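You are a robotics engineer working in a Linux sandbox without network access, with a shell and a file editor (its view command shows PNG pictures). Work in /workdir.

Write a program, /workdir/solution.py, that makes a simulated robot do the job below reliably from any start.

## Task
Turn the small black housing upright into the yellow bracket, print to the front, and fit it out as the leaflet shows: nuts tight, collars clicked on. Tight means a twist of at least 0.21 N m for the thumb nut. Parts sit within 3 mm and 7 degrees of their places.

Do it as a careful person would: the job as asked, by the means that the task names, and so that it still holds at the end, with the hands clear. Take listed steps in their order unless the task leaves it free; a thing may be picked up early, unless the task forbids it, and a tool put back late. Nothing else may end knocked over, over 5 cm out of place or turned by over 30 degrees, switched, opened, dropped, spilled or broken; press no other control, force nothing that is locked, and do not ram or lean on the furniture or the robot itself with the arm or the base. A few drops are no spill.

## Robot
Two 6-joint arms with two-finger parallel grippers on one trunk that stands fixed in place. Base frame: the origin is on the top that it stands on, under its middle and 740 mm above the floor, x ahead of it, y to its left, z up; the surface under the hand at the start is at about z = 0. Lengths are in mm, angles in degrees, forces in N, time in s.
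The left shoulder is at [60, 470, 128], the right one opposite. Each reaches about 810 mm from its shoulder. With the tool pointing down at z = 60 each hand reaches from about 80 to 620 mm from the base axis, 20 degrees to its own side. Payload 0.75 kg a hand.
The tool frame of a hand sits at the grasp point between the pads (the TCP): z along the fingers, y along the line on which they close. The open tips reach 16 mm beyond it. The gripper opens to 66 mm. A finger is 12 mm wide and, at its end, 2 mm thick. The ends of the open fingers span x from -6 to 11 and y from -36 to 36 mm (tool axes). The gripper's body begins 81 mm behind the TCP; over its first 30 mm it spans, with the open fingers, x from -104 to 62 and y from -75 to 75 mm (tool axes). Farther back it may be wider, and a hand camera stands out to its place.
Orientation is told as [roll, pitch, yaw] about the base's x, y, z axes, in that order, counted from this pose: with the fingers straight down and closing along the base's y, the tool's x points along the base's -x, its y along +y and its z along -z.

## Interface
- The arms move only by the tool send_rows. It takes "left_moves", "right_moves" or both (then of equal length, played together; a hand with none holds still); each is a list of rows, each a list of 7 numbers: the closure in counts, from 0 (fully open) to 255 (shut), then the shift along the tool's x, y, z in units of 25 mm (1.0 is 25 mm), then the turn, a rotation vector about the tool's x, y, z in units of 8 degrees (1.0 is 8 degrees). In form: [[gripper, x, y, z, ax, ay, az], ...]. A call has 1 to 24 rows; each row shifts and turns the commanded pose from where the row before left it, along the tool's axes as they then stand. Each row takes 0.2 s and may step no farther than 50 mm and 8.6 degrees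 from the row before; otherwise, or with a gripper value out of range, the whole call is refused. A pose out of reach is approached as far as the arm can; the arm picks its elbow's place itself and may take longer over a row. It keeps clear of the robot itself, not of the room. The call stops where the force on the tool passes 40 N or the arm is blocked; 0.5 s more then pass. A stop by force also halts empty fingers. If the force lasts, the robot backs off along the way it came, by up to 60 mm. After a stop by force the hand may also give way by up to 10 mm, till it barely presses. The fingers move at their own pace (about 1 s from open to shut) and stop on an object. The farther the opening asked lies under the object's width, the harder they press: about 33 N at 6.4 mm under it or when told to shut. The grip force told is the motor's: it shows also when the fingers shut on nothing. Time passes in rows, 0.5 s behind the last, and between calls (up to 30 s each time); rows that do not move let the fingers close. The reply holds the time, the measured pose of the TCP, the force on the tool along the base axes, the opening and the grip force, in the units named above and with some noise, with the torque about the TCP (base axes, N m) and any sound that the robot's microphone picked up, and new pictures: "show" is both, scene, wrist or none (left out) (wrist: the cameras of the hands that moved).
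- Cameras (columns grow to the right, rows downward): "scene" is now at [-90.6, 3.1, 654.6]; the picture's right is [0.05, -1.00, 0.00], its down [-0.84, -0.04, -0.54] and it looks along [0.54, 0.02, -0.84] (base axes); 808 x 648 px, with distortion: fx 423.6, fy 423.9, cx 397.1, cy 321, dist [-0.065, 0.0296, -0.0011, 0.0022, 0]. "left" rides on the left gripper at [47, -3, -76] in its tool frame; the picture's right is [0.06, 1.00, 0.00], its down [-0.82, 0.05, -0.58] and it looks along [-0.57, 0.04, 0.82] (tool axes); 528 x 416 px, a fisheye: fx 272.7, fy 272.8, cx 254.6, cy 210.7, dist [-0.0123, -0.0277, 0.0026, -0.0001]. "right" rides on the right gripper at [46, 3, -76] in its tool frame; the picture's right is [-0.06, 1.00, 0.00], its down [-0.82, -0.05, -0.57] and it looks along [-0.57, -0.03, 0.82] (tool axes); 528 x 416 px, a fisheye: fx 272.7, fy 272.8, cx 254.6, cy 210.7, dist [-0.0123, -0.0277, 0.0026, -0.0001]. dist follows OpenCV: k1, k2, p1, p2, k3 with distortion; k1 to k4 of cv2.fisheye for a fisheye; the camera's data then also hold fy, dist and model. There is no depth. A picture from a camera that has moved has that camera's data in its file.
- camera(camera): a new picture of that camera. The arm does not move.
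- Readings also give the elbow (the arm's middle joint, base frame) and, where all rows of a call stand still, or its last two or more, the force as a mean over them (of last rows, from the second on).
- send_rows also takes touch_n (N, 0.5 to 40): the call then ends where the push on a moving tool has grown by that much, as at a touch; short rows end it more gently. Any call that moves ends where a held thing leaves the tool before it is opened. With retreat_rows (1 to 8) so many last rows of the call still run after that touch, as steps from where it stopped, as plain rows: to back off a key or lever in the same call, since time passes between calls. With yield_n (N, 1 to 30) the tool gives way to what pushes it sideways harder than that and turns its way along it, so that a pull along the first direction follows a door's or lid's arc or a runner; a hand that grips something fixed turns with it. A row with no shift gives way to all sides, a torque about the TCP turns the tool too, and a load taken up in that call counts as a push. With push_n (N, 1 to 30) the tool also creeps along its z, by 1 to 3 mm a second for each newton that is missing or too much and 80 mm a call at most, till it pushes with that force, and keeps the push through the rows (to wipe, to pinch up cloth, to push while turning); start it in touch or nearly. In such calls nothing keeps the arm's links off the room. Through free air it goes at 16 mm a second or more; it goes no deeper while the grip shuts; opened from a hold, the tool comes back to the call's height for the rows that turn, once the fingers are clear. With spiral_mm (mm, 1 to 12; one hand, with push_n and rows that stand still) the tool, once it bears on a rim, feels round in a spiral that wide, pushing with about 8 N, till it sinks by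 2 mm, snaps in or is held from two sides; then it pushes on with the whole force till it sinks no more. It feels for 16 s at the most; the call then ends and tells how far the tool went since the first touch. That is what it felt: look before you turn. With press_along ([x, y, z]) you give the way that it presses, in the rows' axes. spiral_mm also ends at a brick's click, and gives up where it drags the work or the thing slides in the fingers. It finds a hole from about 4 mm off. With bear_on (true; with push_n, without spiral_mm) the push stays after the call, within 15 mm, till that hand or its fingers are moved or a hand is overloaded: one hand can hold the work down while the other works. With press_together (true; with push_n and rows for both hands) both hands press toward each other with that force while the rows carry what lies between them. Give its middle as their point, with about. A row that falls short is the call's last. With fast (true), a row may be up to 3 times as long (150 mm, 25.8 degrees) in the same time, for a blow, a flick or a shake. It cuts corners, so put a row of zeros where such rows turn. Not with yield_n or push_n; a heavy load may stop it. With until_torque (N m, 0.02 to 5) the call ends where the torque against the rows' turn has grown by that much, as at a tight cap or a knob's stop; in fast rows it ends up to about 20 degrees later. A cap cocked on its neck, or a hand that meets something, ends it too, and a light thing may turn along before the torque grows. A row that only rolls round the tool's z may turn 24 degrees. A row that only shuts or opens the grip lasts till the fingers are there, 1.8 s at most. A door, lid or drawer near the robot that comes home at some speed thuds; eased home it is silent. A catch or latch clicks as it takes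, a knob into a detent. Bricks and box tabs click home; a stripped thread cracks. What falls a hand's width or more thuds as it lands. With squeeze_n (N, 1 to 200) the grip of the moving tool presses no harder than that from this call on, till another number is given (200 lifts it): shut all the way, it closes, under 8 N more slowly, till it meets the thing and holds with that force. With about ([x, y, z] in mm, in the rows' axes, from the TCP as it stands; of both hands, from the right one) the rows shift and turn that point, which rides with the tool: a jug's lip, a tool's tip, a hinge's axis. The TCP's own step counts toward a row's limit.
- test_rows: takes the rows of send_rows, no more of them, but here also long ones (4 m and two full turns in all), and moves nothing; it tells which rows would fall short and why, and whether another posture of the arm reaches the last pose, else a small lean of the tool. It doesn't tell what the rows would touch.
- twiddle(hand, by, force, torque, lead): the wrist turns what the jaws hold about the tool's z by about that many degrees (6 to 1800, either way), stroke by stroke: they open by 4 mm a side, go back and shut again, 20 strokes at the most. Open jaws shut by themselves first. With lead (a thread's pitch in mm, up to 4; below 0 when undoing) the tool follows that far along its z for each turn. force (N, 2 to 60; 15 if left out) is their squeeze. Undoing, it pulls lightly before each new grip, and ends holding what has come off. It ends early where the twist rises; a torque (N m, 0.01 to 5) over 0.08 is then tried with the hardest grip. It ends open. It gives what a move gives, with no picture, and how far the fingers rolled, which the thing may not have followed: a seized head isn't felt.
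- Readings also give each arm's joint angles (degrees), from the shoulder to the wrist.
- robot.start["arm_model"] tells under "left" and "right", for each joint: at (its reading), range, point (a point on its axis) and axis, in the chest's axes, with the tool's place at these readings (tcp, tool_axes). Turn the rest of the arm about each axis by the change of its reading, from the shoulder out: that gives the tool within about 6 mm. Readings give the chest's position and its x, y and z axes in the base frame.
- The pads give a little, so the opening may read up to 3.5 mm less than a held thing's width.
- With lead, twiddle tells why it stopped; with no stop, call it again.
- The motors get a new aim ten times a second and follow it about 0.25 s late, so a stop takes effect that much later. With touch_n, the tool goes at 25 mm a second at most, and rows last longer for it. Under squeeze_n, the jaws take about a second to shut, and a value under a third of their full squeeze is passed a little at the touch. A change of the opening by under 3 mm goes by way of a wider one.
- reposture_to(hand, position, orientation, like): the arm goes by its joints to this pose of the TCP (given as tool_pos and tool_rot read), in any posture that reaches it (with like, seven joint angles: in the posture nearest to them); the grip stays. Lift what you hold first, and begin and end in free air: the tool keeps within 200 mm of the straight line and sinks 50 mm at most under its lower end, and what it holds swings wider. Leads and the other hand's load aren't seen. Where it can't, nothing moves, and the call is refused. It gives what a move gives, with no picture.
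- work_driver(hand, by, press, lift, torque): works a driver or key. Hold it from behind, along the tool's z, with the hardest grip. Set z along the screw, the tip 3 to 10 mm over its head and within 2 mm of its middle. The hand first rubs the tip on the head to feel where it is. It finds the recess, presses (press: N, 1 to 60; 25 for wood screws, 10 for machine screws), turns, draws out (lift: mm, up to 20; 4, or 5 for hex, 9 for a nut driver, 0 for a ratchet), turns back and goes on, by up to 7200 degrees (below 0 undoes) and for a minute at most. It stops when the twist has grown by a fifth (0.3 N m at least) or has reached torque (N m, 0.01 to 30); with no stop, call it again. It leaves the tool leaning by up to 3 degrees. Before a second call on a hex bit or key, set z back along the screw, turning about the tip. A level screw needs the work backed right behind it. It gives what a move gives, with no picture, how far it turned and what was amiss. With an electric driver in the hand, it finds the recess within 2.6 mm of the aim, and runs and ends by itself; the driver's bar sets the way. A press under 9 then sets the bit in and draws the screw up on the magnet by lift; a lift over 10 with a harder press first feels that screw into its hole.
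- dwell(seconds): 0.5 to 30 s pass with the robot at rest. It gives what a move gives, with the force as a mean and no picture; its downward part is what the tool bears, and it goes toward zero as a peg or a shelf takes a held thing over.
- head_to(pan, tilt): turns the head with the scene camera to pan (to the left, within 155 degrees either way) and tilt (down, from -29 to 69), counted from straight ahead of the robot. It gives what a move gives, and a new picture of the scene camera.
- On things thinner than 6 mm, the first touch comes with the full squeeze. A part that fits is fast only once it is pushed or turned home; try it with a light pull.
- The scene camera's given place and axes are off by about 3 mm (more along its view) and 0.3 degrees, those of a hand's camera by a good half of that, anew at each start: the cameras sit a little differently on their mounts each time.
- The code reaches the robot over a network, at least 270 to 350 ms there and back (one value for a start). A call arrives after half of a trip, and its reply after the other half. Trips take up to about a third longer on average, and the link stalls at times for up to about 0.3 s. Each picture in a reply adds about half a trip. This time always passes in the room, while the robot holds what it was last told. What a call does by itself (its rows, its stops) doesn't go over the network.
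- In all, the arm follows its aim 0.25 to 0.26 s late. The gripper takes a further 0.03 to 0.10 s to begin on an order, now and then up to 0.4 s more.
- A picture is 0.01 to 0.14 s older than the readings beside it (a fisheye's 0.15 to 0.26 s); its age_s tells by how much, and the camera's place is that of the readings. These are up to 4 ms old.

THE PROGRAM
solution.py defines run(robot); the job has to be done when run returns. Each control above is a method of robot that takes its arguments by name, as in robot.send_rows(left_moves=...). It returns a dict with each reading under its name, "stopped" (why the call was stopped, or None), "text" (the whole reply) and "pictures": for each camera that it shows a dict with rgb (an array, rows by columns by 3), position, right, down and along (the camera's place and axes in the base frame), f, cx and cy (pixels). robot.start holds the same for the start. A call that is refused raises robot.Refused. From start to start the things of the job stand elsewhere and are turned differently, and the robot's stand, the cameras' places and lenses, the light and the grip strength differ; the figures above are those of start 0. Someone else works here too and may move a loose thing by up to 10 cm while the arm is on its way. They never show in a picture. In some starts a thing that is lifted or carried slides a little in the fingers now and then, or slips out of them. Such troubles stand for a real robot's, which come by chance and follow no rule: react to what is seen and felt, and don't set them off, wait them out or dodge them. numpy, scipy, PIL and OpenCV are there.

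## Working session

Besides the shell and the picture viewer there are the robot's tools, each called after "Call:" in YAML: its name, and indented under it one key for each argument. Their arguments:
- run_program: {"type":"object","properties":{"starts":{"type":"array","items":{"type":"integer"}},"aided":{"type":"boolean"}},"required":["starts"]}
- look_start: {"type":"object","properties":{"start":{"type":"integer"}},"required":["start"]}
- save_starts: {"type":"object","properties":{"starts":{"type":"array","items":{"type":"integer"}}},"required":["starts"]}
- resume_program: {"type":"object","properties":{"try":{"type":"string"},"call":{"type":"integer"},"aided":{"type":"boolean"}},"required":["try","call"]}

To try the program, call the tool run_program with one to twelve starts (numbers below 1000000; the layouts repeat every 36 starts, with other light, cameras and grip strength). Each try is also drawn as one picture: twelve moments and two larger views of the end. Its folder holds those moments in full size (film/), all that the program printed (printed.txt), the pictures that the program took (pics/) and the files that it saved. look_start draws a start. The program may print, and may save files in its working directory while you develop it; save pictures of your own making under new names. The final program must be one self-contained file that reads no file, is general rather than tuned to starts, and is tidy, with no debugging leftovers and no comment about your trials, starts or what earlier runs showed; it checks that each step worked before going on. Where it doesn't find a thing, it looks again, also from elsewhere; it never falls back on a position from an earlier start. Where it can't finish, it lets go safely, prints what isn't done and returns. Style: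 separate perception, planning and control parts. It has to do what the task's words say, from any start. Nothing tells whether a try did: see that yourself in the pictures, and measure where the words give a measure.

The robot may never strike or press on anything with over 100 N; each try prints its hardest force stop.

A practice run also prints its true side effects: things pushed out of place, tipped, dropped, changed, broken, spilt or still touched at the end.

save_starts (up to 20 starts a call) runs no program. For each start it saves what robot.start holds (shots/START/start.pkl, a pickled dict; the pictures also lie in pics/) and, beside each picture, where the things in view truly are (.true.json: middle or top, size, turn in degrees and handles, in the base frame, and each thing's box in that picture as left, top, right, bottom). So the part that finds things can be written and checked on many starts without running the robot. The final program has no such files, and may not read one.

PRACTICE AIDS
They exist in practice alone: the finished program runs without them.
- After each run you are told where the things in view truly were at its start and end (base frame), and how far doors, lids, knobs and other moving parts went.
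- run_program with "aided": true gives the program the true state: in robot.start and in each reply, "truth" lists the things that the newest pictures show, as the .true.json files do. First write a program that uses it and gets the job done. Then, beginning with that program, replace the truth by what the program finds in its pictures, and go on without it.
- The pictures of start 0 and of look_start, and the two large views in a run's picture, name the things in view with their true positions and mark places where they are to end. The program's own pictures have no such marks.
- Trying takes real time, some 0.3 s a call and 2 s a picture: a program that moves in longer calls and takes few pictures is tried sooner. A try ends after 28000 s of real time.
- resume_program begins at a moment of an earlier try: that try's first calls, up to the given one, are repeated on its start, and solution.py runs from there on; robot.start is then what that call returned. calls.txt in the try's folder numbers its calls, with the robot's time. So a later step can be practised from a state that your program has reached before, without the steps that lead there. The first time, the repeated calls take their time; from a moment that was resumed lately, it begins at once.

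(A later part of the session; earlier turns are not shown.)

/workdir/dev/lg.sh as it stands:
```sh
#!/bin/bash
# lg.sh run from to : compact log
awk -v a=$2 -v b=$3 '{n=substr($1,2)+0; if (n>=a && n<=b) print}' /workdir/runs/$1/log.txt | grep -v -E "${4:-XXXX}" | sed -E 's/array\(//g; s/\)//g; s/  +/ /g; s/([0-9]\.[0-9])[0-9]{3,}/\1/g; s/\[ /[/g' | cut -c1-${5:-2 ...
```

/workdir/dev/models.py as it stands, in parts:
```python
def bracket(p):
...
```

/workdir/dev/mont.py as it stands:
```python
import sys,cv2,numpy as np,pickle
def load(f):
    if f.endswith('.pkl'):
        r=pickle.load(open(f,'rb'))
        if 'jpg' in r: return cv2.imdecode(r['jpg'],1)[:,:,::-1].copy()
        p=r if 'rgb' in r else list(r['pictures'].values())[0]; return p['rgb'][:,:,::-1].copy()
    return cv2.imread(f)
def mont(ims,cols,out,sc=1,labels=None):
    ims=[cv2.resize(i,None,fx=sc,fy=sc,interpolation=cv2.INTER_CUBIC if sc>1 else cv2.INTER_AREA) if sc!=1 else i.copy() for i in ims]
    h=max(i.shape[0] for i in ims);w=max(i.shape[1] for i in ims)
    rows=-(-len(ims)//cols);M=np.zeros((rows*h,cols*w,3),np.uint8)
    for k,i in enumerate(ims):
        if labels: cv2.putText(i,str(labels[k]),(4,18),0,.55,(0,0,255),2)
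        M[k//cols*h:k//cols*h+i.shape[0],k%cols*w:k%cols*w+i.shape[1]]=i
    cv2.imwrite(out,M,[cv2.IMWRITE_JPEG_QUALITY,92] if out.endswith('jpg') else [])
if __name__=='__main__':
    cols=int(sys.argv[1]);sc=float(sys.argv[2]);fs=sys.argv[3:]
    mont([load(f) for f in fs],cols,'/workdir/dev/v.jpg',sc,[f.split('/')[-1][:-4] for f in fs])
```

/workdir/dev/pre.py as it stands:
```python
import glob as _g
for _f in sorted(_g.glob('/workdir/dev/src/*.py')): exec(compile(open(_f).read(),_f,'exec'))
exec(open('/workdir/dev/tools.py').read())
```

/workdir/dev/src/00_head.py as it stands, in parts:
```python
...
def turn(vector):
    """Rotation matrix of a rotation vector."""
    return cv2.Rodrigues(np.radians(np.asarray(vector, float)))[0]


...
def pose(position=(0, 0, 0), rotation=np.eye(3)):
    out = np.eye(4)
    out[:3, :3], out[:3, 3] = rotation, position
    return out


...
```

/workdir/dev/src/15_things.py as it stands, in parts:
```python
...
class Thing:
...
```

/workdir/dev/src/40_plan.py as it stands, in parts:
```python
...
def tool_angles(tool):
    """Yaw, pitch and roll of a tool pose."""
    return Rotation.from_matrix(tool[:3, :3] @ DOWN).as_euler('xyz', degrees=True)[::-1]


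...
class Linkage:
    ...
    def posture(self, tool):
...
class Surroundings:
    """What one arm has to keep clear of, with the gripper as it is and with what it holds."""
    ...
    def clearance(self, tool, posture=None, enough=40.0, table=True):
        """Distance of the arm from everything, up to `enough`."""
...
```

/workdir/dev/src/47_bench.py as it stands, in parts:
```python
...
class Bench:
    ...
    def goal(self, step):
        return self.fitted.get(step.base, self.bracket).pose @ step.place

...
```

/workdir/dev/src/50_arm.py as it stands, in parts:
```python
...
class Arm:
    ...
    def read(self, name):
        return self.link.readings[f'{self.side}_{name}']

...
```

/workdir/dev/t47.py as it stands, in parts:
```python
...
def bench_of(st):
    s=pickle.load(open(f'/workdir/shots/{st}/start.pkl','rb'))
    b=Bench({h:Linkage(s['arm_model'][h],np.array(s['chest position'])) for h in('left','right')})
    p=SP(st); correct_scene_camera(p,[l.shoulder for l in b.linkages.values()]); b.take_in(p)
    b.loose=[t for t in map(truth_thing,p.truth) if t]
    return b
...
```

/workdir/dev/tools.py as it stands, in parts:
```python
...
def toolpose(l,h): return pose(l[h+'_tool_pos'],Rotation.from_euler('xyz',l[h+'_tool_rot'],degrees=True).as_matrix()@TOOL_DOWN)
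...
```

```bash
cd /workdir/dev; cat t43.py; cat tools.py | head -70; python3 t43.py 029_start84 35 44 53 74 77 95
```

```text
exec(open('pre.py').read())
KINDS={k.name:k for k in PARTS}
def ov(p,sc=1.2,box=None):
    own=[(finger_shape(p.w),p.tool)]; me=[(KINDS[p.kind].shape,p.thing)] if hasattr(p,'kind') else []
    fx=[(BRACKET.shape,p.B)]+[(KINDS[k].shape,f) for k,f in getattr(p,'fitted',[])]
    im=draw(p,([(me,own+fx)] if me else [])+[(fx,own+me)],sc=sc,gamma=.7,box=box)
    cv2.putText(im,p.name,(5,18),0,.6,(255,255,255),2); return im
if __name__=='__main__':
    ims=[]
    for a in sys.argv[1:]:
        if '_' in a: run=a; continue
        p=KP(sorted(glob.glob(f'/workdir/runs/{run}/k{int(a):04d}*'))[0])
        ims.append(ov(p) if p.fisheye else cv2.resize(p.rgb[:,:,::-1],(634,499),interpolation=cv2.INTER_AREA))
    while len(ims)%3 and len(ims)>3: ims.append(0*ims[0])
    cv2.imwrite('v.jpg',np.vstack([np.hstack(ims[i:i+3]) for i in range(0,len(ims),3)]))
import glob,pickle,sys,json,time
sys.path.insert(0,'/workdir/dev')
from mont import mont
np.set_printoptions(suppress=True,precision=2,linewidth=170)
TOOL_DOWN=np.diag([-1.,1.,-1.])
def toolpose(l,h): return pose(l[h+'_tool_pos'],Rotation.from_euler('xyz',l[h+'_tool_rot'],degrees=True).as_matrix()@TOOL_DOWN)
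def LP(run,i):
    r=pickle.load(open(glob.glob(f'/workdir/runs/{run}*/p{i:03d}*.pkl')[0],'rb')); h=list(r['pictures'])[0]
    p=Picture(r['pictures'][h]); p.hand=h; p.last=r['last']; p.truth=r.get('truth')
    if h!='scene': p.tool=toolpose(p.last,h); p.width=p.last[h+'_width']
    return p
def draw(pic,groups,sc=2,box=None,gamma=1):
    im=cv2.resize((255*(pic.rgb[:,:,::-1]/255.)**gamma).astype('uint8'),None,fx=sc,fy=sc,interpolation=cv2.INTER_CUBIC)
    for bodies,others,*kw in groups:
        o=visible_outline(pic,bodies,others,*kw)
        if len(o.points)==0: continue
        px=pic.project(o.points); off,q=nearest_edges(pic,px,o,2)
        for (u,v),a,b in zip(px,off,q):
            cv2.circle(im,(int(((u+.5)*sc-.5)*16),int(((v+.5)*sc-.5)*16)),14,(255,255,0) if abs(a)<1.2 and b>.25 else (255,0,255),-1,cv2.LINE_AA,4)
    if box: im=im[int(box[1]*sc):int(box[3]*sc),int(box[0]*sc):int(box[2]*sc)]
    return im
from scipy.spatial import cKDTree
def calibrate(make,P,keys,views,rounds=(4,3,2,2),psig=3.0,clear=3.0,verbose=True):
    """views: dicts pic, frame, others, pivot, spread ; make(P,view)->Shape"""
    P={k:v+(.0137*np.sin(7.3*j+1) if k in keys else 0) for j,(k,v) in enumerate(P.items())}; P0=dict(P); nk=len(keys)
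    for v in views: v.setdefault('step',np.zeros(6))
    for reach in rounds:
        cache={}; data=[]
        for v in views:
            key=v.get('key')
            if key not in cache:
                S=make(P,v); cache[key]=(S,[(make({**P,k:P[k]+1e-5},v).points-S.points)/1e-5 for k in keys],cKDTree(S.points))
            S,D,tree=cache[key]; pic=v['pic']; F=nudge(v['step'],v['pivot'])@v['frame']
            o=visible_outline(pic,[(S,F)],v['others'],clear)
            if len(o.points)<5: data.append(None); continue
            idx=tree.query(carry(inverse(F),o.points))[1]; px=pic.project(o.points); off,q=nearest_edges(pic,px,o,reach)
            Jp=np.stack([((pic.project(carry(F,S.points[idx]+.01*d[idx]))-px)/.01*o.normals).sum(1) for d in D],1)
            Jv=np.stack([((pic.project(carry(nudge(v['step']+.01*a,v['pivot'])@v['frame'],S.points[idx]))-px)/.01*o.normals).sum(1) for a in np.eye(6)],1)
            data.append((Jp,Jv,off,q))
        n=nk+6*len(views); x=np.zeros(n)
        for width in np.geomspace(reach,.6,5):
            H=np.zeros((n,n)); g=np.zeros(n); H[:nk,:nk]=np.eye(nk)/psig**2; g[:nk]=[(P0[k]-P[k])/psig**2 for k in keys]
            for j,(v,d) in enumerate(zip(views,data)):
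                s=nk+6*j+np.arange(6); pr=np.asarray(v['spread'],float)**-2.; H[s,s]+=pr; g[s]-=pr*v['step']
                if d is None: continue
                Jp,Jv,off,q=d; I=np.r_[np.arange(nk),s]; J=np.c_[Jp,Jv]; r=off-J@x[I]; w=q/(1+(r/width)**2)**2*min(1,100/len(r))/width**2
                H[np.ix_(I,I)]+=J.T@(w[:,None]*J); g[I]+=J.T@(w*off); v['score']=np.mean((np.abs(r)<1.2)*np.minimum(1,2*q)); v['rms']=np.median(np.abs(r))
            x=np.linalg.solve(H,g)
        for k,d in zip(keys,x): P[k]+=d
        for j,v in enumerate(views): v['step']=v['step']+x[nk+6*j:][:6]
    sd=np.sqrt(np.diag(np.linalg.inv(H)))
    if verbose: print({k:round(float(P[k]),2) for k in P}); print('sd',dict(zip(keys,[round(float(s),2) for s in sd])))
    return P
def SP(i,c='scene'):
    s=pickle.load(open(f'/workdir/shots/{i}/start.pkl','rb')); p=Picture(s['pictures'][c]); p.hand=c; p.last=s
    p.truth=json.load(open(f'/workdir/shots/{i}/pics/000_{c}.true.json'))['things']
    if c!='scene': p.tool=toolpose(s,c); p.width=s[c+'_width']
    return p
BR=[(300,50),(200,0),(300,-50),(250,0),(150,0),(300,50),(150,50),(250,0),(300,50),(250,0),(300,50),(300,-50),(150,50),(300,50),(150,50),(250,50),(250,0),(250,100),(250,50),(150,0),(250,0),(250,-50),(300,50),(300,50),(250,0),(300,50),(150,0),(250,100),(250,0),(200,0),(300,50),(250,100),(200,50),(200,0),(250,0),(200,-50)]
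def KP(f):
    d=pickle.load(open(f,'rb')); p=Picture.__new__(Picture); p.__dict__.update(d)
    if 'jpg' in d: p.rgb=cv2.imdecode(d['jpg'],1)
    p.smooth=cv2.GaussianBlur(p.rgb.astype(np.float32),(0,0),0.6); p.tone=tone(p.smooth); p.name=f.split('/')[-1][:-4]
    return p
def KS(run,pat='*'): return [KP(f) for f in sorted(glob.glob(f'/workdir/runs/{run}*/k*{pat}*.pkl'))]
def truth_thing(t):
    kind = {'small black housing': HOUSING, 'green spring': SPRING, 'white slider': SLIDER, 'toe clamp': CLAMP, 'grey hose spout': SPOUT, 'thumb nut': NUT, 'orange collar': COLLAR}.get(t['name'])
    if kind is None: return None
    if kind is HOUSING and t['tilt'] > 45: return Thing(kind, pose(t['centre'], turn([0, 0, t['yaw'] + 90]) @ turn([0, 90, 0])) @ pose([0, 0, -87]))
    return Thing(kind, pose([*t['centre'][:2], t['foot_top_z'][0]], turn([0, 0, t['yaw']])))
```

View /workdir/dev/v.jpg

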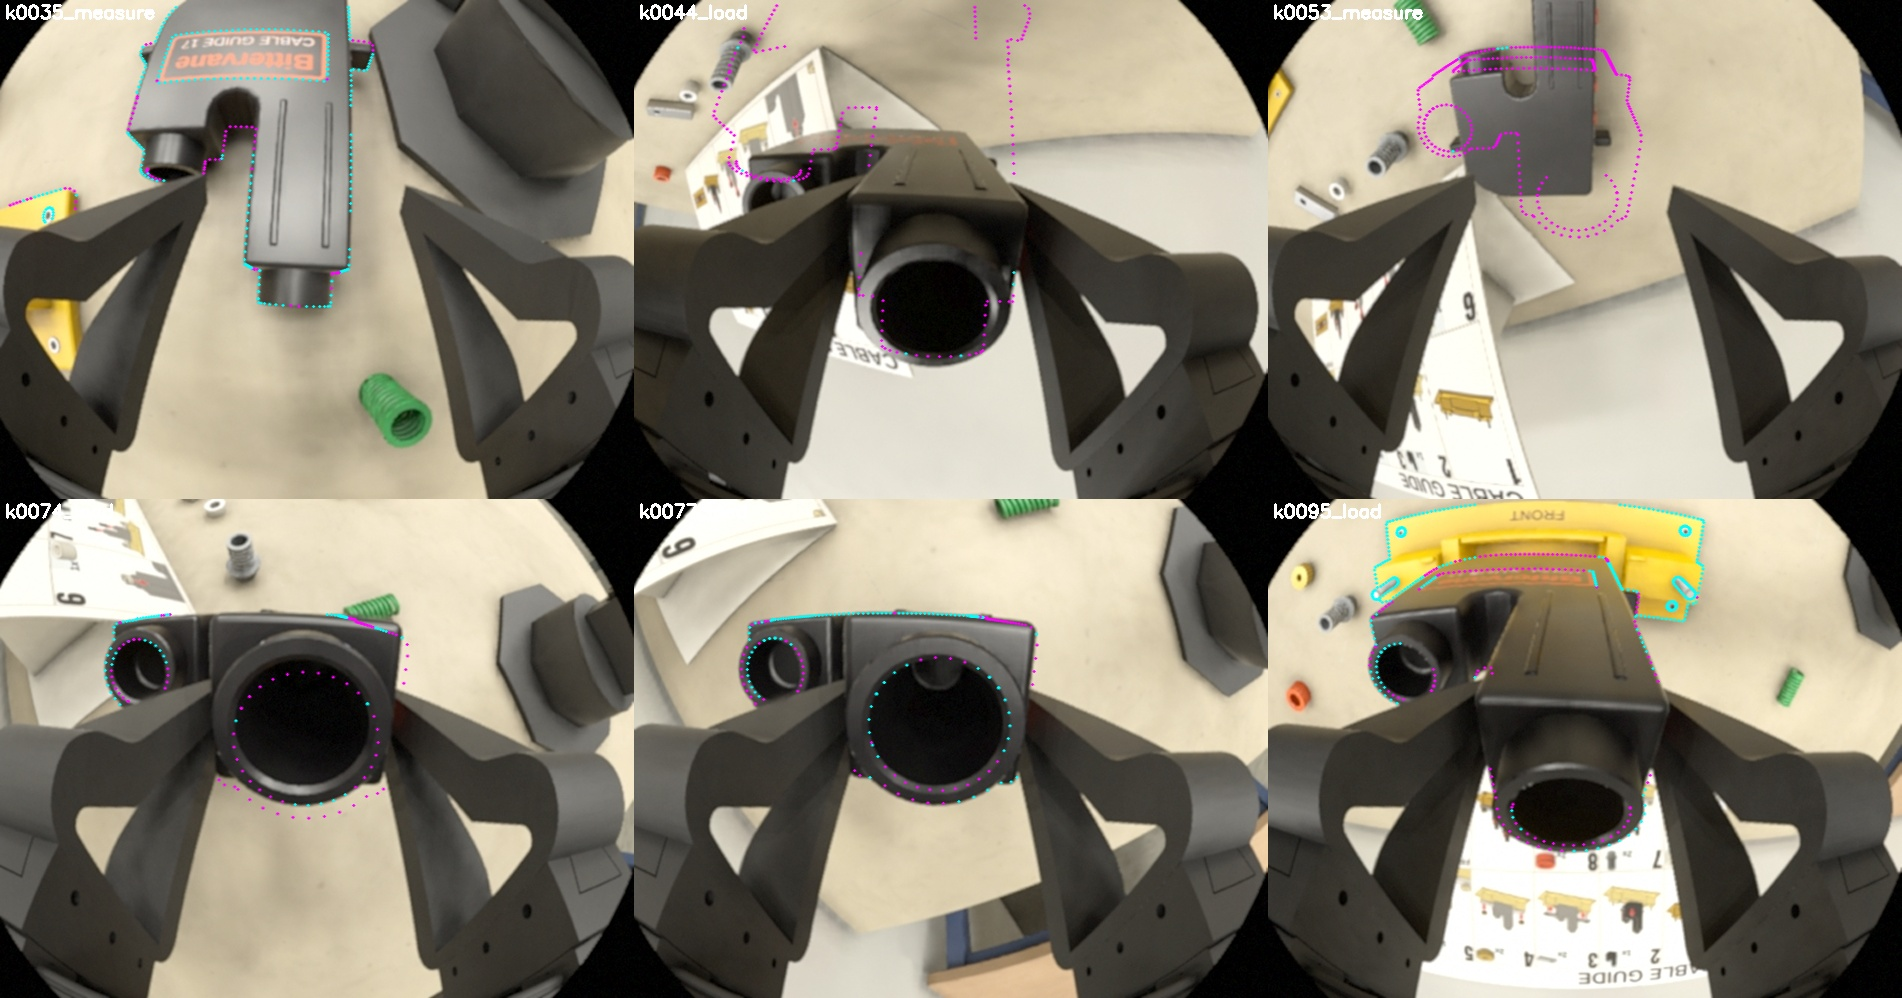

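```bash
cd /workdir/runs; for d in 024* 025* 026* 027* 028* 029*; do echo -n "$d: "; awk '/TASK fit the housing/{f=1} /TASK fit the right toe/{f=0} f&&/ load /{printf "%s | ", $0}' $d/log.txt | sed 's/load//g' | cut -c1-230; echo; done; cd ../dev; cat > t55.py <<'E'
exec(open('t47.py').read().split("if __name__")[0])
run,n=sys.argv[1],int(sys.argv[2])
C=pickle.load(open(f'/workdir/runs/{run}/calls.pkl','rb'))['calls']
for k,name,a,r in C[n-3:n+2]:
    print(k,name,{x:(len(y) if isinstance(y,list) else y) for x,y in a.items()},[r.get(x) for x in ('left_tool_pos','left_tool_rot','left_force','left_torque','left_elbow','left_joint angles','left_width')], r['stopped'])
E
python3 t55.py 029_start86 258; grep -n "^\[25[89]\]" ../runs/029_start86/log.txt | cut -c1-300; grep SURVEY ../runs/029_start86/log.txt | head -2; grep -i "PLAN housing" ../runs/029_start86/log.txt
```

```text
024_start36: [43]  0.71 [ 0.4 -0.4 -0.3] [-0.1  0.1  0.1] | [61]  0.54 [-0.  -0.3 -0.8] [-0.1 -0.   0.2] | [65]  0.49 [-0.1 -0.3 -0.7] [0.  0.  0.3] | [78]  0.52 [-0.3 -0.6 -0.8] [-0.3 -0.1  0.2] | 

024_start40: [57]  0.85 [ 0.5  0.  -0.5] [-0.  -0.4 -0.6] | [76]  0.64 [-3.5 -0.5  1.1] [  0.2 -31.9  -0.1] | [79]  0.68 [ 0.1 -0.2 -0.1] [ 0.1 -0.1 -0.1] | [98]  0.51 [-0.4 -0.1  0.2] [-0.2  1.1  0.2] | [102]  0.38 [-0.  -0.   0.3] [-0.   0.9

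024_start57: [48]  0.59 [ 1.7 -0.1  0.2] [ 0.3 -1.   0.2] | [68]  0.39 [ 0.6  0.4 -0.4] [-0.   0.6 -0.2] | [72]  0.41 [ 0.8  0.4 -0.4] [ 0.1  1.1 -0. ] | [84]  0.39 [ 0.1  0.2 -0.5] [ 0.6  0.3 -0.4] | 

024_start62: [44]  0.66 [-3.2 -0.3 -0.2] [  0.4 -31.4  -0.4] | [47]  0.67 [-0.5 -0.2 -0.5] [-0.1  0.1  0.2] | [65]  0.57 [ 0.1 -0.7 -0.5] [0.5 1.1 0.1] | [69]  0.45 [-0.2 -0.5 -0.6] [-0.1 -0.6  0.3] | [83]  0.52 [ 1.2 -0.4 -2.3] [-0.4 -2.9  0.

025_start73: [43]  0.63 [-3.6 -0.5  0.2] [  0.1 -23.9  -0.3] | [46]  0.66 [ 0.6 -0.1  0.3] [ 0.  -0.3  0.2] | [64]  0.55 [-0.7 -0.4 -0.1] [ 0.9 -0.4  0.1] | [68]  0.46 [-0.8 -0.4 -0.5] [-0.1  0.4 -0.3] | [81]  0.49 [-0.6 -0.2 -0.2] [ 0.4  0.1 

025_start74: [44]  0.56 [-2.1  0.3  1.8] [0.7 1.6 0.5] | [65]  0.57 [ 0.7 -0.4  0.2] [-0.3 -0.3  0.4] | [69]  0.69 [ 0.8 -0.6  0.1] [-0.4 -0.5  0.4] | [81]  0.58 [ 0.5 -0.6  0. ] [-0.2  0.3  0.3] | 

025_start75: [44]  0.64 [ 0.1 -0.4 -0.5] [0.4 0.3 0.1] | [62]  0.62 [ 0.2 -0.6 -0.1] [ 0.4 -0.1  0.4] | [66]  0.65 [ 0.2 -0.6 -0. ] [ 0.5 -0.1  0.5] | [77]  0.57 [ 0.3 -0.6 -0.1] [ 0.3 -0.2  0.2] | 

025_start98: [76]  0.63 [-2.8 -0.5  0.5] [ -0.3 -31.    0.5] | [79]  0.68 [-0.1 -0.  -0.1] [ 0.1  0.2 -0.1] | [97]  0.62 [-0.6 -0.8 -0.3] [0.2 0.3 0. ] | [101]  0.64 [-0.6 -0.8 -0.3] [0.3 0.2 0.1] | [114]  0.6 [-0.6 -0.8 -0.3] [ 0.1 -0.   0.1]

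026_start74: 
027_start111: [51]  0.51 [-2.6 -0.1  1. ] [ -0.4 -31.    0.3] | [54]  0.66 [-0.3 -0.3 -0.3] [-0.2 -0.2  0.4] | [72]  0.5 [ 0.9 -0.2  0.1] [-0.3  0.3  0.3] | [76]  0.5 [ 0.8 -0.2  0.1] [-0.3  0.2  0.3] | [88]  0.5 [ 0.6 -0.4  0.1] [-0.3  0.4  0.

027_start134: 
027_start76: [45]  0.74 [-0.9 -0.1 -0.4] [-0.1 -0.5  0.5] | [65]  0.73 [-4.6 -0.7 -1. ] [  0.2 -39.6   0.1] | [68]  0.75 [ 0.  -0.1 -0. ] [-0.1  0.2  0. ] | [86]  0.53 [-0.6 -0.2 -0.4] [-0.   0.4  0.2] | [90]  0.54 [-0.2 -0.3 -0.1] [ 0.1  0.5 

027_start77: [43]  0.72 [-4.5 -0.6 -0.5] [  0.2 -33.3  -0.3] | [46]  0.72 [-0.  -0.1  0.1] [-0.   0.3 -0.1] | [64]  0.55 [ 0.  -0.3 -0.3] [0.2 0.4 0. ] | [68]  0.53 [ 0.  -0.2 -0.3] [0.3 0.4 0. ] | [79]  0.56 [-0.5 -0.5 -0.4] [-0.2  1.4  0. ] 

028_start134: [94]  0.64 [-3.7 -0.2  0.2] [  0.5 -30.5  -0.5] | [97]  0.7 [-0.5 -0.3 -0.2] [-0.1  0.1  0.2] | [115]  0.56 [-0.5 -0.5 -0.2] [ 0.3  0.4 -0.1] | [119]  0.54 [-0.5 -0.4 -0.3] [ 0.3  0.2 -0.1] | [131]  0.56 [-0.9 -0.4 -0.5] [ 0.2 -0.

028_start78: [43]  0.61 [ 0.4 -0.4 -0.1] [-0.1  0.4  0.5] | [61]  0.49 [ 0.  -0.1 -0.2] [-0.2 -0.  -0. ] | [65]  0.57 [-1.4 -0.5 -0.3] [-0.5  1.7 -0.1] | [79]  0.43 [-0.1  0.1 -0.3] [-0.   0.8 -0.3] | 

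028_start79: [59]  0.5 [-0.9  0.1 -0.2] [ 0.1 -0.1  0.9] | [78]  0.44 [-0.2  0.5 -0.4] [-0.5  1.1  0.2] | [82]  0.4 [-0.1  0.4 -0.4] [-0.6  1.1  0.3] | [104]  0.56 [-0.1  0.8 -1.9] [ 0.5 -0.4 -0.1] | 

028_start80: [43]  0.74 [ 0.3 -0.4 -0.2] [-0.4  0.5  0.5] | [61]  0.63 [ 0.  -0.3 -0.1] [-0.2  0.1  0. ] | [65]  0.58 [-0.1 -0.4 -0.1] [-0.1  0.2 -0. ] | [78]  0.6 [-0.7 -0.7 -1. ] [-0.4  0.8 -0.2] | 

028_start81: [44]  0.73 [ 0.5 -0.7  0.2] [ 0.3 -0.3 -0.3] | [63]  0.61 [-0.4 -0.4 -0.3] [0.1 0.1 0.1] | [67]  0.61 [-0.5 -0.4 -0.4] [ 0.  -0.   0.2] | [79]  0.53 [-0.4 -0.3 -0.3] [ 0.1 -0.2  0.1] | 

029_start134: [45]  0.62 [-3.8 -0.2  0.2] [  0.3 -30.9  -0.2] | [48]  0.74 [-0.6 -0.3 -0.3] [-0.1  0.2  0.1] | [67]  0.55 [-0.5 -0.2 -0.2] [-0.1  0.3 -0.1] | [71]  0.51 [-0.5 -0.2 -0.3] [-0.   0.4 -0.1] | [83]  0.47 [-0.5 -0.2 -0.5] [-0.   0.1 

029_start82: [44]  0.66 [-3.8 -0.5  0.2] [  0.3 -31.6  -0.1] | [47]  0.68 [ 0.2 -0.1  0. ] [-0.1 -0.  -0.1] | [65]  0.47 [ 0.3 -0.2 -0.1] [ 0.3  0.2 -0.1] | [69]  0.51 [ 0.  -0.1 -0.2] [0.3 0.1 0.1] | [82]  0.44 [-0.1 -0.1 -0.3] [ 0.2  0.6 -0.

029_start83: [53]  0.52 [-1.   0.4 -0.4] [0.8 1.2 0.5] | [74]  0.63 [ 0.8 -0.5  0.1] [0.4 0.4 0.2] | [78]  0.64 [ 0.8 -0.5  0.1] [0.4 0.5 0.1] | [89]  0.66 [ 0.3 -0.7  0.4] [ 0.3  1.1 -0.1] | 

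029_start84: [44]  0.13 [-0.4 -0.  -0.3] [ 0.1 -0.1 -0.1] | [74]  0.41 [ 5.   0.1 -1.8] [-0.8 30.1 -0.3] | [77]  0.71 [ 0.7 -0.3  2.5] [ 0.4 -0.9 -0.7] | [95]  0.51 [ 0.3 -0.5 -0.2] [0.4 0.1 0.2] | [99]  0.55 [ 0.1 -0.5 -0.1] [0.4 0.5 0.1] | [

029_start85: [44]  0.65 [ 0.4 -0.6  0.1] [0.1 0.4 0.3] | [62]  0.6 [ 0.2 -0.4 -1.5] [-0.4 -0.1  0.2] | [66]  0.45 [ 0.1 -0.1 -0.1] [0.2 0.4 0. ] | [79]  0.6 [-0.4 -0.6 -1. ] [-0.5  1.1  0.3] | 

029_start86: [46]  0.54 [-2.   0.6  1.4] [ 0.1 -0.3  0.2] | [65]  0.66 [-0.7 -0.7 -0.4] [0.3 0.2 0.2] | [69]  0.62 [-0.6 -0.7 -0.4] [0.3 0.2 0.1] | [80]  0.6 [-0.8 -0.7 -0.4] [0.  0.8 0. ] | 

256 send_rows {'left_moves': 2} [[154.6, -174.6, 33.5], [-3.9, 29.6, 117.9], [0.4, 3.7, 0.4], [-0.09, -0.07, -0.01], [77.9, 201.8, 269.2], [86.3, 51.4, 0.0, 50.6, -19.2, 53.6, -146.7], 49.7] None
257 camera {'camera': 'left'} [None, None, None, None, None, None, None] None
258 send_rows {'left_moves': 24} [[148.0, -95.2, 97.0], [0.5, 14.1, -175.8], [0.3, -3.3, 0.4], [-0.05, 0.04, -0.04], [76.4, 200.8, 272.9], [86.1, 50.4, 0.0, 36.4, -14.2, 92.7, -90.6], 43.0] stopped in row 16 (left hand): the force on the tool passed its limit at 51 N (the readings are from after the stop); the commanded pose is now the measured one
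259 send_rows {'left_moves': 1} [[148.1, -95.9, 98.3], [0.4, 14.3, -176.7], [1.5, -4.1, -5.4], [-0.17, 0.0, -0.13], [79.5, 200.9, 272.9], [86.1, 50.4, 0.0, 36.1, -14.4, 92.8, -91.5], 48.6] None
260 send_rows {'left_moves': 5} [[147.8, -92.3, 137.0], [-0.9, 14.7, -177.5], [0.2, 6.2, -2.0], [-0.12, 0.04, -0.02], [73.4, 190.9, 252.1], [86.3, 54.6, 0.0, 20.5, -15.3, 105.0, -95.2], 50.7] None
237:[258]     ! stopped in row 16 (left hand): the force on the tool passed its limit at 51 N (the readings are from after the stop); the commanded pose is now the me
238:[258] TROUBLE fit the left thumb nut the arm was stopped on its way
[5] SURVEY ousing[198. 308.]L collar[ 164. -310.] collar[ 211. -177.] mb nut[ -21. -239.] mb nut[ 145. -191.] spring[ 19. 115.]  clamp[ 312. -203.]  spout[  54. -229.]  clamp[322. -27.]  spout[ 306. -121.] slider[ 11. 163.] [374.3  82.9]
[32] SURVEY ousing[198. 308.]L collar[ 162. -309.] collar[ 211. -177.] mb nut[ -21. -239.] mb nut[ 145. -191.] spring[ 19. 115.]  clamp[ 312. -203.]  clamp[322. -27.]  spout[  54. -229.]  spout[ 306. -121.] slider[ 11. 163.] [372.8  82.9]
[32] PLAN housing [111.6 319.   18.7] [('left', array([180.,  48.,   0.]), array([250., 300.,   0.]), 20), ('left', array([  0., -10.,   0.]), array([152.7,  49.6,  12. ]), 7)]
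[52] PLAN housing [253.  299.9   0. ] [('left', array([  0., -10.,   0.]), array([152.7,  49.6,  12. ]), 7)]
```

```bash
cd /workdir/dev; cat > t56.py <<'E'
exec(open('t47.py').read().split("if __name__")[0])
run,n,side=sys.argv[1],int(sys.argv[2]),sys.argv[3]
C=pickle.load(open(f'/workdir/runs/{run}/calls.pkl','rb'))['calls']
b=bench_of(int(run.split('start')[1])%36); b.loose=[]
for s in b.steps[:4]: b.fitted[s.name]=Thing(s.kind,b.goal(s))
b.fitted['right thumb nut'].pose[2,3]=72.6
prev=[c for c in C if c[0]<n and c[1]=='send_rows'][-1][3]
k,name,a,r=C[n-1]
T=toolpose(prev,side)
names={'robot':b.fixtures[0],'bracket':b.bracket.body,'leaflet':b.leaflet.body,**{k:t.body for k,t in b.fitted.items()}}
def show(T): return {k[:8]:round(c) for k,body in names.items() if (c:=Surroundings(b.linkages[side],[body],50).clearance(T,table=False))<30}
for i,row in enumerate(a[side+'_moves']):
    T=T@pose(np.array(row[1:4])*25,turn(np.array(row[4:])*8))
    print(i+1,T[:3,3].round(),tool_angles(T).round(),b.linkages[side].posture(T).joints.round(),show(T))
T=toolpose(r,side); print('stop',T[:3,3],tool_angles(T),b.linkages[side].posture(T).joints.round(),show(T))
print(r['text'][:900])
E
python3 t56.py 029_start86 258 left
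```

```text
1 [ 154. -175.   63.] [118.  30.  -3.] [-86.  49.  49.  18.  56. 148.] {'robot': 6, 'bracket': 23, 'right to': 22, 'right th': 20}
2 [ 154. -175.   83.] [118.  30.  -3.] [-86.  48.  47.  18.  59. 149.] {'robot': 5, 'right to': 29, 'right th': 25}
3 [ 154. -175.  103.] [118.  30.  -3.] [-86.  48.  44.  17.  62. 150.] {'robot': 5}
4 [ 154. -174.  123.] [118.  30.  -3.] [-86.  48.  40.  16.  66. 151.] {'robot': 4}
5 [ 152. -160.  118.] [125.  28.  -4.] [-87.  47.  42.  19.  70. 144.] {'robot': 4}
6 [ 150. -151.  123.] [132.  27.  -3.] [-88.  47.  41.  20.  74. 137.] {'robot': 4}
7 [ 148. -139.  123.] [138.  26.  -3.] [-88.  47.  40.  21.  77. 131.] {'robot': 4}
8 [ 146. -128.  101.] [144.  23.  -4.] [-89.  49.  40.  21.  81. 125.] {'robot': 6, 'bracket': 24, 'right to': 27, 'right th': 22}
9 [ 143. -118.   96.] [151.  21.  -5.] [-89.  50.  39.  20.  85. 119.] {'robot': 6, 'bracket': 17, 'right to': 22, 'right th': 14}
10 [ 142. -108.   96.] [158.  19.  -5.] [-88.  50.  38.  19.  88. 113.] {'robot': 7, 'bracket': 15, 'right to': 11, 'right th': 7}
11 [142. -99.  96.] [165.  18.  -5.] [-88.  50.  38.  18.  91. 107.] {'robot': 7, 'bracket': 9, 'right to': 11, 'right th': 3}
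12 [140. -91.  96.] [171.  16.  -4.] [-88.  50.  37.  17.  94. 101.] {'robot': 7, 'bracket': 6, 'right to': 10, 'right th': -4}
13 [139. -85.  96.] [178.  15.  -4.] [-87.  50.  37.  15.  96.  95.] {'robot': 7, 'bracket': 0, 'right to': 10, 'right th': -4}
14 [137. -80. 100.] [-175.   14.   -4.] [-87.  50.  37.  14.  97.  89.] {'robot': 7, 'bracket': 5, 'right to': 14, 'right th': -1}
15 [136. -76. 119.] [-168.   12.   -2.] [-86.  48.  37.  12.  99.  83.] {'robot': 5, 'bracket': 16, 'right th': 16}
16 [135. -71. 116.] [-162.   10.   -2.] [-86.  48.  38.  10.  99.  77.] {'robot': 4, 'bracket': 18, 'housing': 28, 'right to': 27, 'right th': 14}
17 [134. -69. 116.] [-155.    9.   -2.] [-85.  47.  38.   8. 100.  71.] {'robot': 4, 'bracket': 23, 'housing': 28, 'right to': 27, 'right th': 14}
18 [133. -70. 115.] [-149.    7.   -1.] [-84.  47.  38.   6.  99.  65.] {'robot': 4, 'bracket': 26, 'right to': 27, 'right th': 15}
19 [132. -70. 115.] [-142.    5.   -1.] [-84.  47.  39.   4.  98.  59.] {'robot': 4, 'bracket': 25, 'right to': 27, 'right th': 15}
20 [132. -72. 115.] [-135.    4.   -1.] [-83.  46.  39.   2.  97.  52.] {'robot': 3, 'bracket': 25, 'right to': 26, 'right th': 14}
21 [131. -75. 114.] [-129.    2.   -1.] [-83.  46.  40.   1.  96.  46.] {'robot': 3, 'bracket': 24, 'right to': 26, 'right th': 15}
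22 [131. -79. 114.] [-122.    0.   -1.] [-82.  46.  40.  -0.  95.  40.] {'robot': 3, 'bracket': 25, 'right to': 26, 'right th': 16}
23 [131. -84. 114.] [-116.   -1.   -1.] [-82.  46.  41.  -1.  93.  33.] {'robot': 2, 'bracket': 27, 'right to': 26, 'right th': 18}
24 [131. -90. 113.] [-109.   -3.   -0.] [-82.  46.  41.  -2.  91.  27.] {'robot': 2, 'bracket': 29, 'right to': 25, 'right th': 22}
stop [148.  -95.2  97. ] [-175.8   14.1    0.5] [-86.  50.  37.  14.  93.  91.] {'robot': 7, 'bracket': 7, 'right to': 9, 'right th': -2}
t: 581.4
left_tool_pos: [148.0, -95.2, 97.0]
left_tool_rot: [0.5, 14.1, -175.8]
left_force: [0.3, -3.3, 0.4]
left_torque: [-0.05, 0.04, -0.04]
left_width: 43.0
left_grip_force: 0.0
left_joint angles: [86.1, 50.4, 0.0, 36.4, -14.2, 92.7, -90.6]
left_elbow: [76.4, 200.8, 272.9]
right_tool_pos: [303.3, -473.7, 255.2]
right_tool_rot: [0.3, 1.4, 2.7]
right_force: [0.7, 0.4, 0.2]
right_torque: [0.04, -0.03, 0.0]
right_width: 40.3
right_grip_force: 0.0
right_joint angles: [-1.0, -20.8, 0.0, 105.9, 0.2, 96.3, -3.7]
right_elbow: [9.1, -469.4, 428.4]
left joints allow a turn about the tool's z of: [80.0, -260.0]
chest position: [0.1, -0.0, 128.0]
chest axes: [[1.0, 0.0001, 0.0], [-0.0001, 1.0, 0.0], [0.0, 0.0, 1.0]]
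head pan, tilt: [3.7, 69.1]
stops so far: 1, the hardest at 51 N
stopped in row 16 (left hand): the force on the tool passed its limit at 51 N (the readings are from after the stop); t
```

```bash
cd /workdir/dev; ./lg.sh 029_start82 375 440 'localise' 200 | head -64; echo ....; ./lg.sh 029_start85 255 290 'localise' 200 | head -50
```

```text
[375] in place 0.76 54 [-0.1 -0.5 -0. 0.1 0.1 -0. ]
[375] TASK fit the spring t 821.5 cpu 147
[377] SURVEY collar[449. -231.] collar[496. -154.] spring[374. 160.] spout[209. -298.] spout[319. -208.] slider[111. 218.] [561.4 145. ]
[377] PLAN spring [373.7 159.8 0. ] [('left', [0., 0., 0.], [304.4, 79.8, 154. ], 20]
[380] silhouettes [0.94]
[380] edges [(0.9, 107, [-0.2, -0.2, 0.8, 0.1, 0. , 0. ]]
[380] measure spring [2.4 -0.1 0.8 0.1 0. 0. ]
[381] lower 12 [0.9 -0.1 1.8] [-0.6 -0.2 0. ]
[382] lower 4 [-1.2 -0.1 -2.6] [0. -0.2 -0.1]
[383] lower 0 [-3.2 1.1 -2.7] [-0.2 0.8 0.4]
[384] lower 12 [-0.9 2.2 -1.7] [-1.5 1.6 0. ]
[385] lower 4 [1. -0.2 0.5] [-0.9 0.7 -0.1]
[386] lower 0 [-0.7 0. -2.1] [-0.8 0.8 0. ]
[388] closed 19.7 [0.5 0.3 2.5 -0.9 -0.7 0.1]
[392] load 0.5 [-0.3 -0.1 -0.2] [-0.3 -0.4 -0. ]
[392] seat 0.81 47 [0.2 0.3 0.1 0. -0. 0.1]
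[393] lower 50 [-0.6 0.6 -0.5] [-0.2 0. 0.2]
[394] lower 44 [-0.9 1.3 -3.6] [-0. 0.6 -0.1]
[396] load 0.63 [1. -0.2 -2.3] [-0.1 -2.1 -0. ]
[396] seat 0.42 44 [0. 0.9 0. -0. -0. -0.3]
[396] TROUBLE fit the spring the spring has shifted too far in the fingers
[399] load 0.63 [0.3 0.1 -0.2] [0.2 -0.7 0. ]
[400] lower 14 [-0.7 -1.6 0.5] [0.4 -0.2 0.1]
[401] lower 6 [0.1 0.4 -0.9] [-0.3 -0.1 -0.1]
[402] down [-1.3 1.4 -0.2 0.5 0.1 0. ] [1.3, -0.8, 2.7]
[409] SURVEY collar[449. -231.] collar[496. -154.] spring[307. 324.] spout[209. -298.] spout[319. -208.] slider[111. 218.] [561.4 145. ]
[409] PLAN spring [307.3 324.3 0. ] [('left', [0., 0., 0.], [304.4, 79.8, 154. ], 19]
[412] silhouettes [0.9]
[412] edges [(0.94, 114, [-0.7, 0.1, 0.5, 0.1, -0.2, -0. ]]
[412] measure spring [-0.6 -1.2 0.5 0.1 -0.2 -0. ]
[413] lower 12 [-0.3 -1. -0.9] [-0.4 0. 0.3]
[414] lower 4 [0.7 -1. 0.7] [0.1 0.2 -0.3]
[415] lower 0 [-0. 0.5 -1.3] [0.1 0.3 0.1]
[417] closed 19.8 [-0.9 -1.3 1.9 -0.1 -0.1 -0. ]
[421] load 0.67 [0.8 -0.1 -1.4] [-0.5 -1.8 -0. ]
[421] seat 0.78 50 [0.5 0.2 -0.1 -0. 0. 0.3]
[422] lower 50 [-1. -0.3 -2.5] [0. 0.3 -0.2]
[423] lower 44 [0.5 -0.4 -1.8] [0.1 0.8 -0.3]
[425] load 0.58 [-0.1 0. 0. ] [-0.3 -0.7 -0. ]
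[425] seat 0.68 46 [0.2 0.2 0. 0. 0. 0.1]
[426] lower 10 [0.6 0.4 -2.8] [-0. 0.4 0.2]
[427] lower 4 [-0.4 -0.2 0.5] [0.2 -0.2 0.2]
[429] tip 0 [-4.7 0.3 -0.9] F [2.5, -3.6, 4.0]
[430] tip 0 [-2.9 0.5 -1.4] F [2.9, -5.5, 4.7]
[431] tip 0 [-0.2 0.1 -9.6] F [1.7, -6.1, 2.5]
[431] tipped 0 [-0.2 0.1 -9.6] F [1.7, -6.1, 2.5]
[435] load 0.54 [0. -0.2 -1. ] [0.3 -4.6 -0. ]
[436] lower 7.5 [-0.1 0.3 -5.9] [0.1 -0.5 -0. ]
[436] feel 0 [-0.1 0.3 1.7] F [-2.9, 5.8, 0.6]
[437] lower -2.0 [0.3 -0.1 3.5] [-0.1 -1.2 0. ]
[437] feel 0 [0.3 -0.1 1.5] F [-0.3, 0.8, 18.3]
[440] load 0.56 [1. -0.2 -1.8] [0.2 -2.1 0. ]
[440] home [-0.5 0.8 2. -0.6 -0.5 0.1]
....
[256] tighten 0.09 26.9
[257] tighten 0.09 26.8
[258] tighten 0.17 26.7
[259] ! stopped in row 3 (right hand: the held thing left the tool; the commanded pose is now the measured one
[259] tighten 0.03 0.0
[260] tighten 0.03 0.0
[261] tighten -0.01 0.0
[262] tighten -0.0 0.0
[263] tighten 0.04 0.0
[264] tighten 0.04 0.0
[265] tighten 0.02 0.0
[266] tighten 0.02 0.0
[267] tighten 0.01 0.0
[268] tighten -0.0 0.0
[271] lower -2.4 [-0.7 -0.3 -3.5] [-0.1 -0.1 -0.2]
[272] TROUBLE tighten the right thumb nut the fingers are not round it
[275] strokes right 168.0 [144. 0. 0.]
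[279] lower 12 [0.4 -1.9 -0.6] [-0.1 0.2 0.3]
[280] lower 4 [1.9 -0.1 2.3] [-0.1 -0.8 -0.1]
[281] lower 0 [0.6 0.2 1.4] [-0. -1.1 -0. ]
[284] ! stopped in row 3 (right hand: the torque grew by the amount asked; the commanded pose is now the measured one
[284] stroke 2 2 [0. 2. 0.8] 28.3 -0.07 [0.3, 0.2, -0.4]
[287] tighten 0.11 28.3
[288] tighten 0.11 28.3
[289] tighten 0.14 28.3
[290] tighten 0.21 28.3
```

```bash
cd /workdir/dev; ./lg.sh 029_start85 205 256 'localise' 200 | head -50;  ./lg.sh 029_start85 290 310 'localise' 200; ./lg.sh 029_start83 380 470 'localise|lower|silh|edges|seat' 200 | head -70
```

```text
[207] load 0.73 [-0.7 -0.2 -1.9] [-0.1 0.2 -0. ]
[207] home [-0.1 0.1 0.9 -0.1 -0. 0.1]
[212] in place 0.71 66 [-0.3 -0.5 -0.1 0. 0.2 0. ]
[212] confirm right thumb nut True
[212] TASK tighten the right thumb nut t 441.1 cpu 109
[212] strokes right 168.0 [144. 0. 0.]
[216] lower 12 [1.3 0.3 -2.2] [-0. -0.1 0.1]
[217] lower 4 [-0.8 -0.2 -1.7] [0.1 -0.1 0.3]
[218] lower 0 [-0.6 -0.3 -0.8] [-0.2 0.2 -0.2]
[221] stroke 167 167 [-1. 0.7 -2.2] 28.1 0.02 [4.6, 7.6, 0.2]
[223] stroke 335 168 [-1.2 0.9 -2.7] 28.8 0.06 [5.3, 8.3, -0.9]
[225] stroke 503 168 [-1.1 0.6 -2.6] 28.4 0.02 [4.8, 7.2, -1.4]
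[227] stroke 671 168 [-0.8 0.5 -3.1] 28.8 0.01 [5.7, 8.1, 0.1]
[229] stroke 839 168 [-1.9 1.1 -3.3] 28.1 0.04 [4.7, 10.6, -4.8]
[231] lower 2.6 [-0.2 -0.2 -0.7] [0.1 -0. -0. ]
[232] stroke 1008 169 [-0.5 0.7 -1.6] 28.7 0.03 [6.4, 10.0, -7.6]
[234] stroke 1175 168 [-1.4 1.3 0.8] 28.7 0.07 [6.9, 11.3, -5.2]
[236] stroke 1344 168 [-1.1 0.7 2.2] 28.8 0.04 [7.4, 10.6, -5.2]
[238] lower -1.9 [-1.2 -1.8 -0.2] [-0. 0. 0.]
[239] stroke 1512 168 [-1.7 1.2 0.8] 28.2 0.07 [8.8, 13.9, -5.8]
[241] stroke 1680 168 [-1.6 1. 3.6] 29.1 0.07 [7.9, 14.1, -1.0]
[243] lower -2.1 [-0.5 -0.1 1.2] [0.4 -0.1 -0.4]
[244] stroke 1849 168 [-4.4 2.1 3.4] 28.1 0.06 [8.0, 15.0, -8.1]
[246] lower -1.9 [0. 0.3 1.1] [0.3 -0. -0.6]
[247] stroke 2017 168 [-3.7 2.2 1.7] 28.3 0.09 [10.5, 19.7, -4.9]
[249] lower -1.4 [-0. 0.3 1.3] [0.3 -0.1 -0.4]
[250] stroke 2185 168 [-6.2 2.8 2.3] 28.3 0.2 [8.8, 19.2, -6.9]
[252] lower -1.7 [0.3 -0.2 0.3] [0.6 -0.1 -0.4]
[253] ! stopped in row 9 (right hand: the torque grew by the amount asked; the commanded pose is now the measured one
[253] stroke 2262 77 [-2.8 -5. 1.6] 27.0 -0.24 [-1.0, -2.2, 5.8]
[256] tighten 0.09 26.9
[290] tighten 0.21 28.3
[291] tighten 0.22 28.0
[292] tighten 0.26 28.0
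[293] tighten 0.33 28.0
[294] tighten 0.34 28.5
[295] tighten 0.36 28.5
[296] tighten 0.4 28.7
[297] tighten 0.38 28.5
[298] tighten 0.37 28.6
[299] tighten 0.17 28.4
[302] TIGHT 0.4 1.9
[304] in place 0.65 55 [-0.2 0. 0. -0. 0. 0. ]
[304] TASK fit the left thumb nut t 626.0 cpu 113
[306] SURVEY collar[454. -258.] collar[424. -101.] mb nut[275. -168.] spring[431. 191.] spout[114. -48.] spout[115. -290.] slider[155. 98.] [527.6 62.8]
[306] PLAN left thumb nut [275.2 -168.2 0. ] [('left', [135., 32., -0.], [304.3, 154.8, 80.1], 21]
[310] silhouettes [0.85]
[310] edges [(1.0, 59, [-0.3, -0.5, 0.1, -0. , 0. , -0. ]]
[310] measure thumb nut [-1.7 -0.5 0.1 -0. 0. -0. ]
[381] stroke 2261 78 [-1. -0.6 -0.3] 28.7 0.14 [-2.6, 0.9, 1.6]
[383] ! stopped in row 4 (left hand: the torque grew by the amount asked; the commanded pose is now the measured one
[383] stroke 2268 7 [-1.2 -0.8 -0.3] 28.7 -0.11 [1.0, -1.8, 1.0]
[386] tighten 0.13 29.0
[387] tighten 0.16 29.0
[388] tighten 0.11 29.0
[389] tighten 0.18 28.9
[390] tighten 0.06 28.5
[391] tighten 0.04 28.3
[392] tighten 0.04 28.2
[393] tighten 0.13 28.1
[394] tighten 0.26 28.1
[395] tighten 0.24 28.1
[396] tighten 0.34 28.0
[397] tighten 0.35 28.0
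[398] tighten 0.4 28.1
[401] TIGHT 0.4 2267.7
[403] in place 0.63 57 [-0.1 -0.1 -0. 0. 0. 0. ]
[403] TASK fit the spring t 862.4 cpu 167
[405] SURVEY collar[471. -390.] collar[424. -261.] spring[381. 305.] spout[131. -267.] spout[476. 106.] slider[405. 355.] [561.4 -171.2]
[405] PLAN spring [381.4 305. 0. ] [('left', [-30., 22., 0.], [304.7, -20. , 154. ], 25]
[408] measure spring [-0.9 0.8 0.3 0. -0. 0. ]
[413] closed 19.7 [0.5 -0.2 1.7 0.1 0.1 0.2]
[418] load 0.89 [0.5 -0.1 -1.9] [-0. -0. -0.]
[422] load 0.76 [-0.2 -0.2 -0.5] [-0.1 0.1 -0.1]
[426] tip 0 [-5.3 -0.4 -0.5] F [1.9, -5.3, 4.4]
[427] tip 0 [-3.2 -0.6 -0.9] F [0.8, -2.9, 2.5]
[428] tip 0 [-1.2 -0.8 -12.7] F [3.5, -6.6, 0.9]
[428] tipped 0 [-1.2 -0.8 -12.7] F [3.5, -6.6, 0.9]
[432] load 0.64 [-0.1 -0.1 0.1] [-0. -0. -0.1]
[433] feel 0 [0.8 -1.2 2.1] F [-4.2, 8.4, 9.5]
[436] load 0.57 [-0.1 -0.1 -0.2] [-0. 0.1 -0. ]
[436] home [2.3 -3.2 2.8 -4.6 -3.1 -1. ]
[441] confirm spring True
[441] TASK fit the slider t 938.0 cpu 183
[444] SURVEY collar[471. -390.] collar[424. -261.] spout[131. -267.] spout[476. 106.] slider[405. 355.] [561.4 -171.2]
[444] PLAN slider [404.6 355.1 0. ] [('left', [-15., -12., 0.], [304.7, -20. , 178.5], 24]
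[447] measure slider [-0.7 -0.1 0.8 -0. -0.1 -0. ]
[452] closed 20.4 [1.1 -0.2 0.8 0.2 0. -0.1]
[456] load 0.5 [-0.2 0. 0. ] [0.1 -0.8 -0. ]
[460] load 0.62 [-0.2 0. 0. ] [0.1 -0.6 -0. ]
[464] tip 0 [-4.8 0.4 -1.9] F [3.3, -6.1, 4.6]
[465] tip 0 [-2.6 -0.4 -4.5] F [3.0, -7.0, 3.8]
[466] tip 0 [-2.1 0.4 -4.3] F [4.9, -10.3, 5.1]
[467] tip 0 [-1. 1. -4.] F [6.5, -15.7, 6.1]
[468] tip 0 [1.9 0.9 -2.2] F [7.2, -13.5, 4.8]
[469] tip 0 [5.2 0.7 -1. ] F [4.6, -10.5, 4.7]
[469] tipped 0 [5.2 0.7 -1. ] F [4.6, -10.5, 4.7]
[470] NOT IN slider
```

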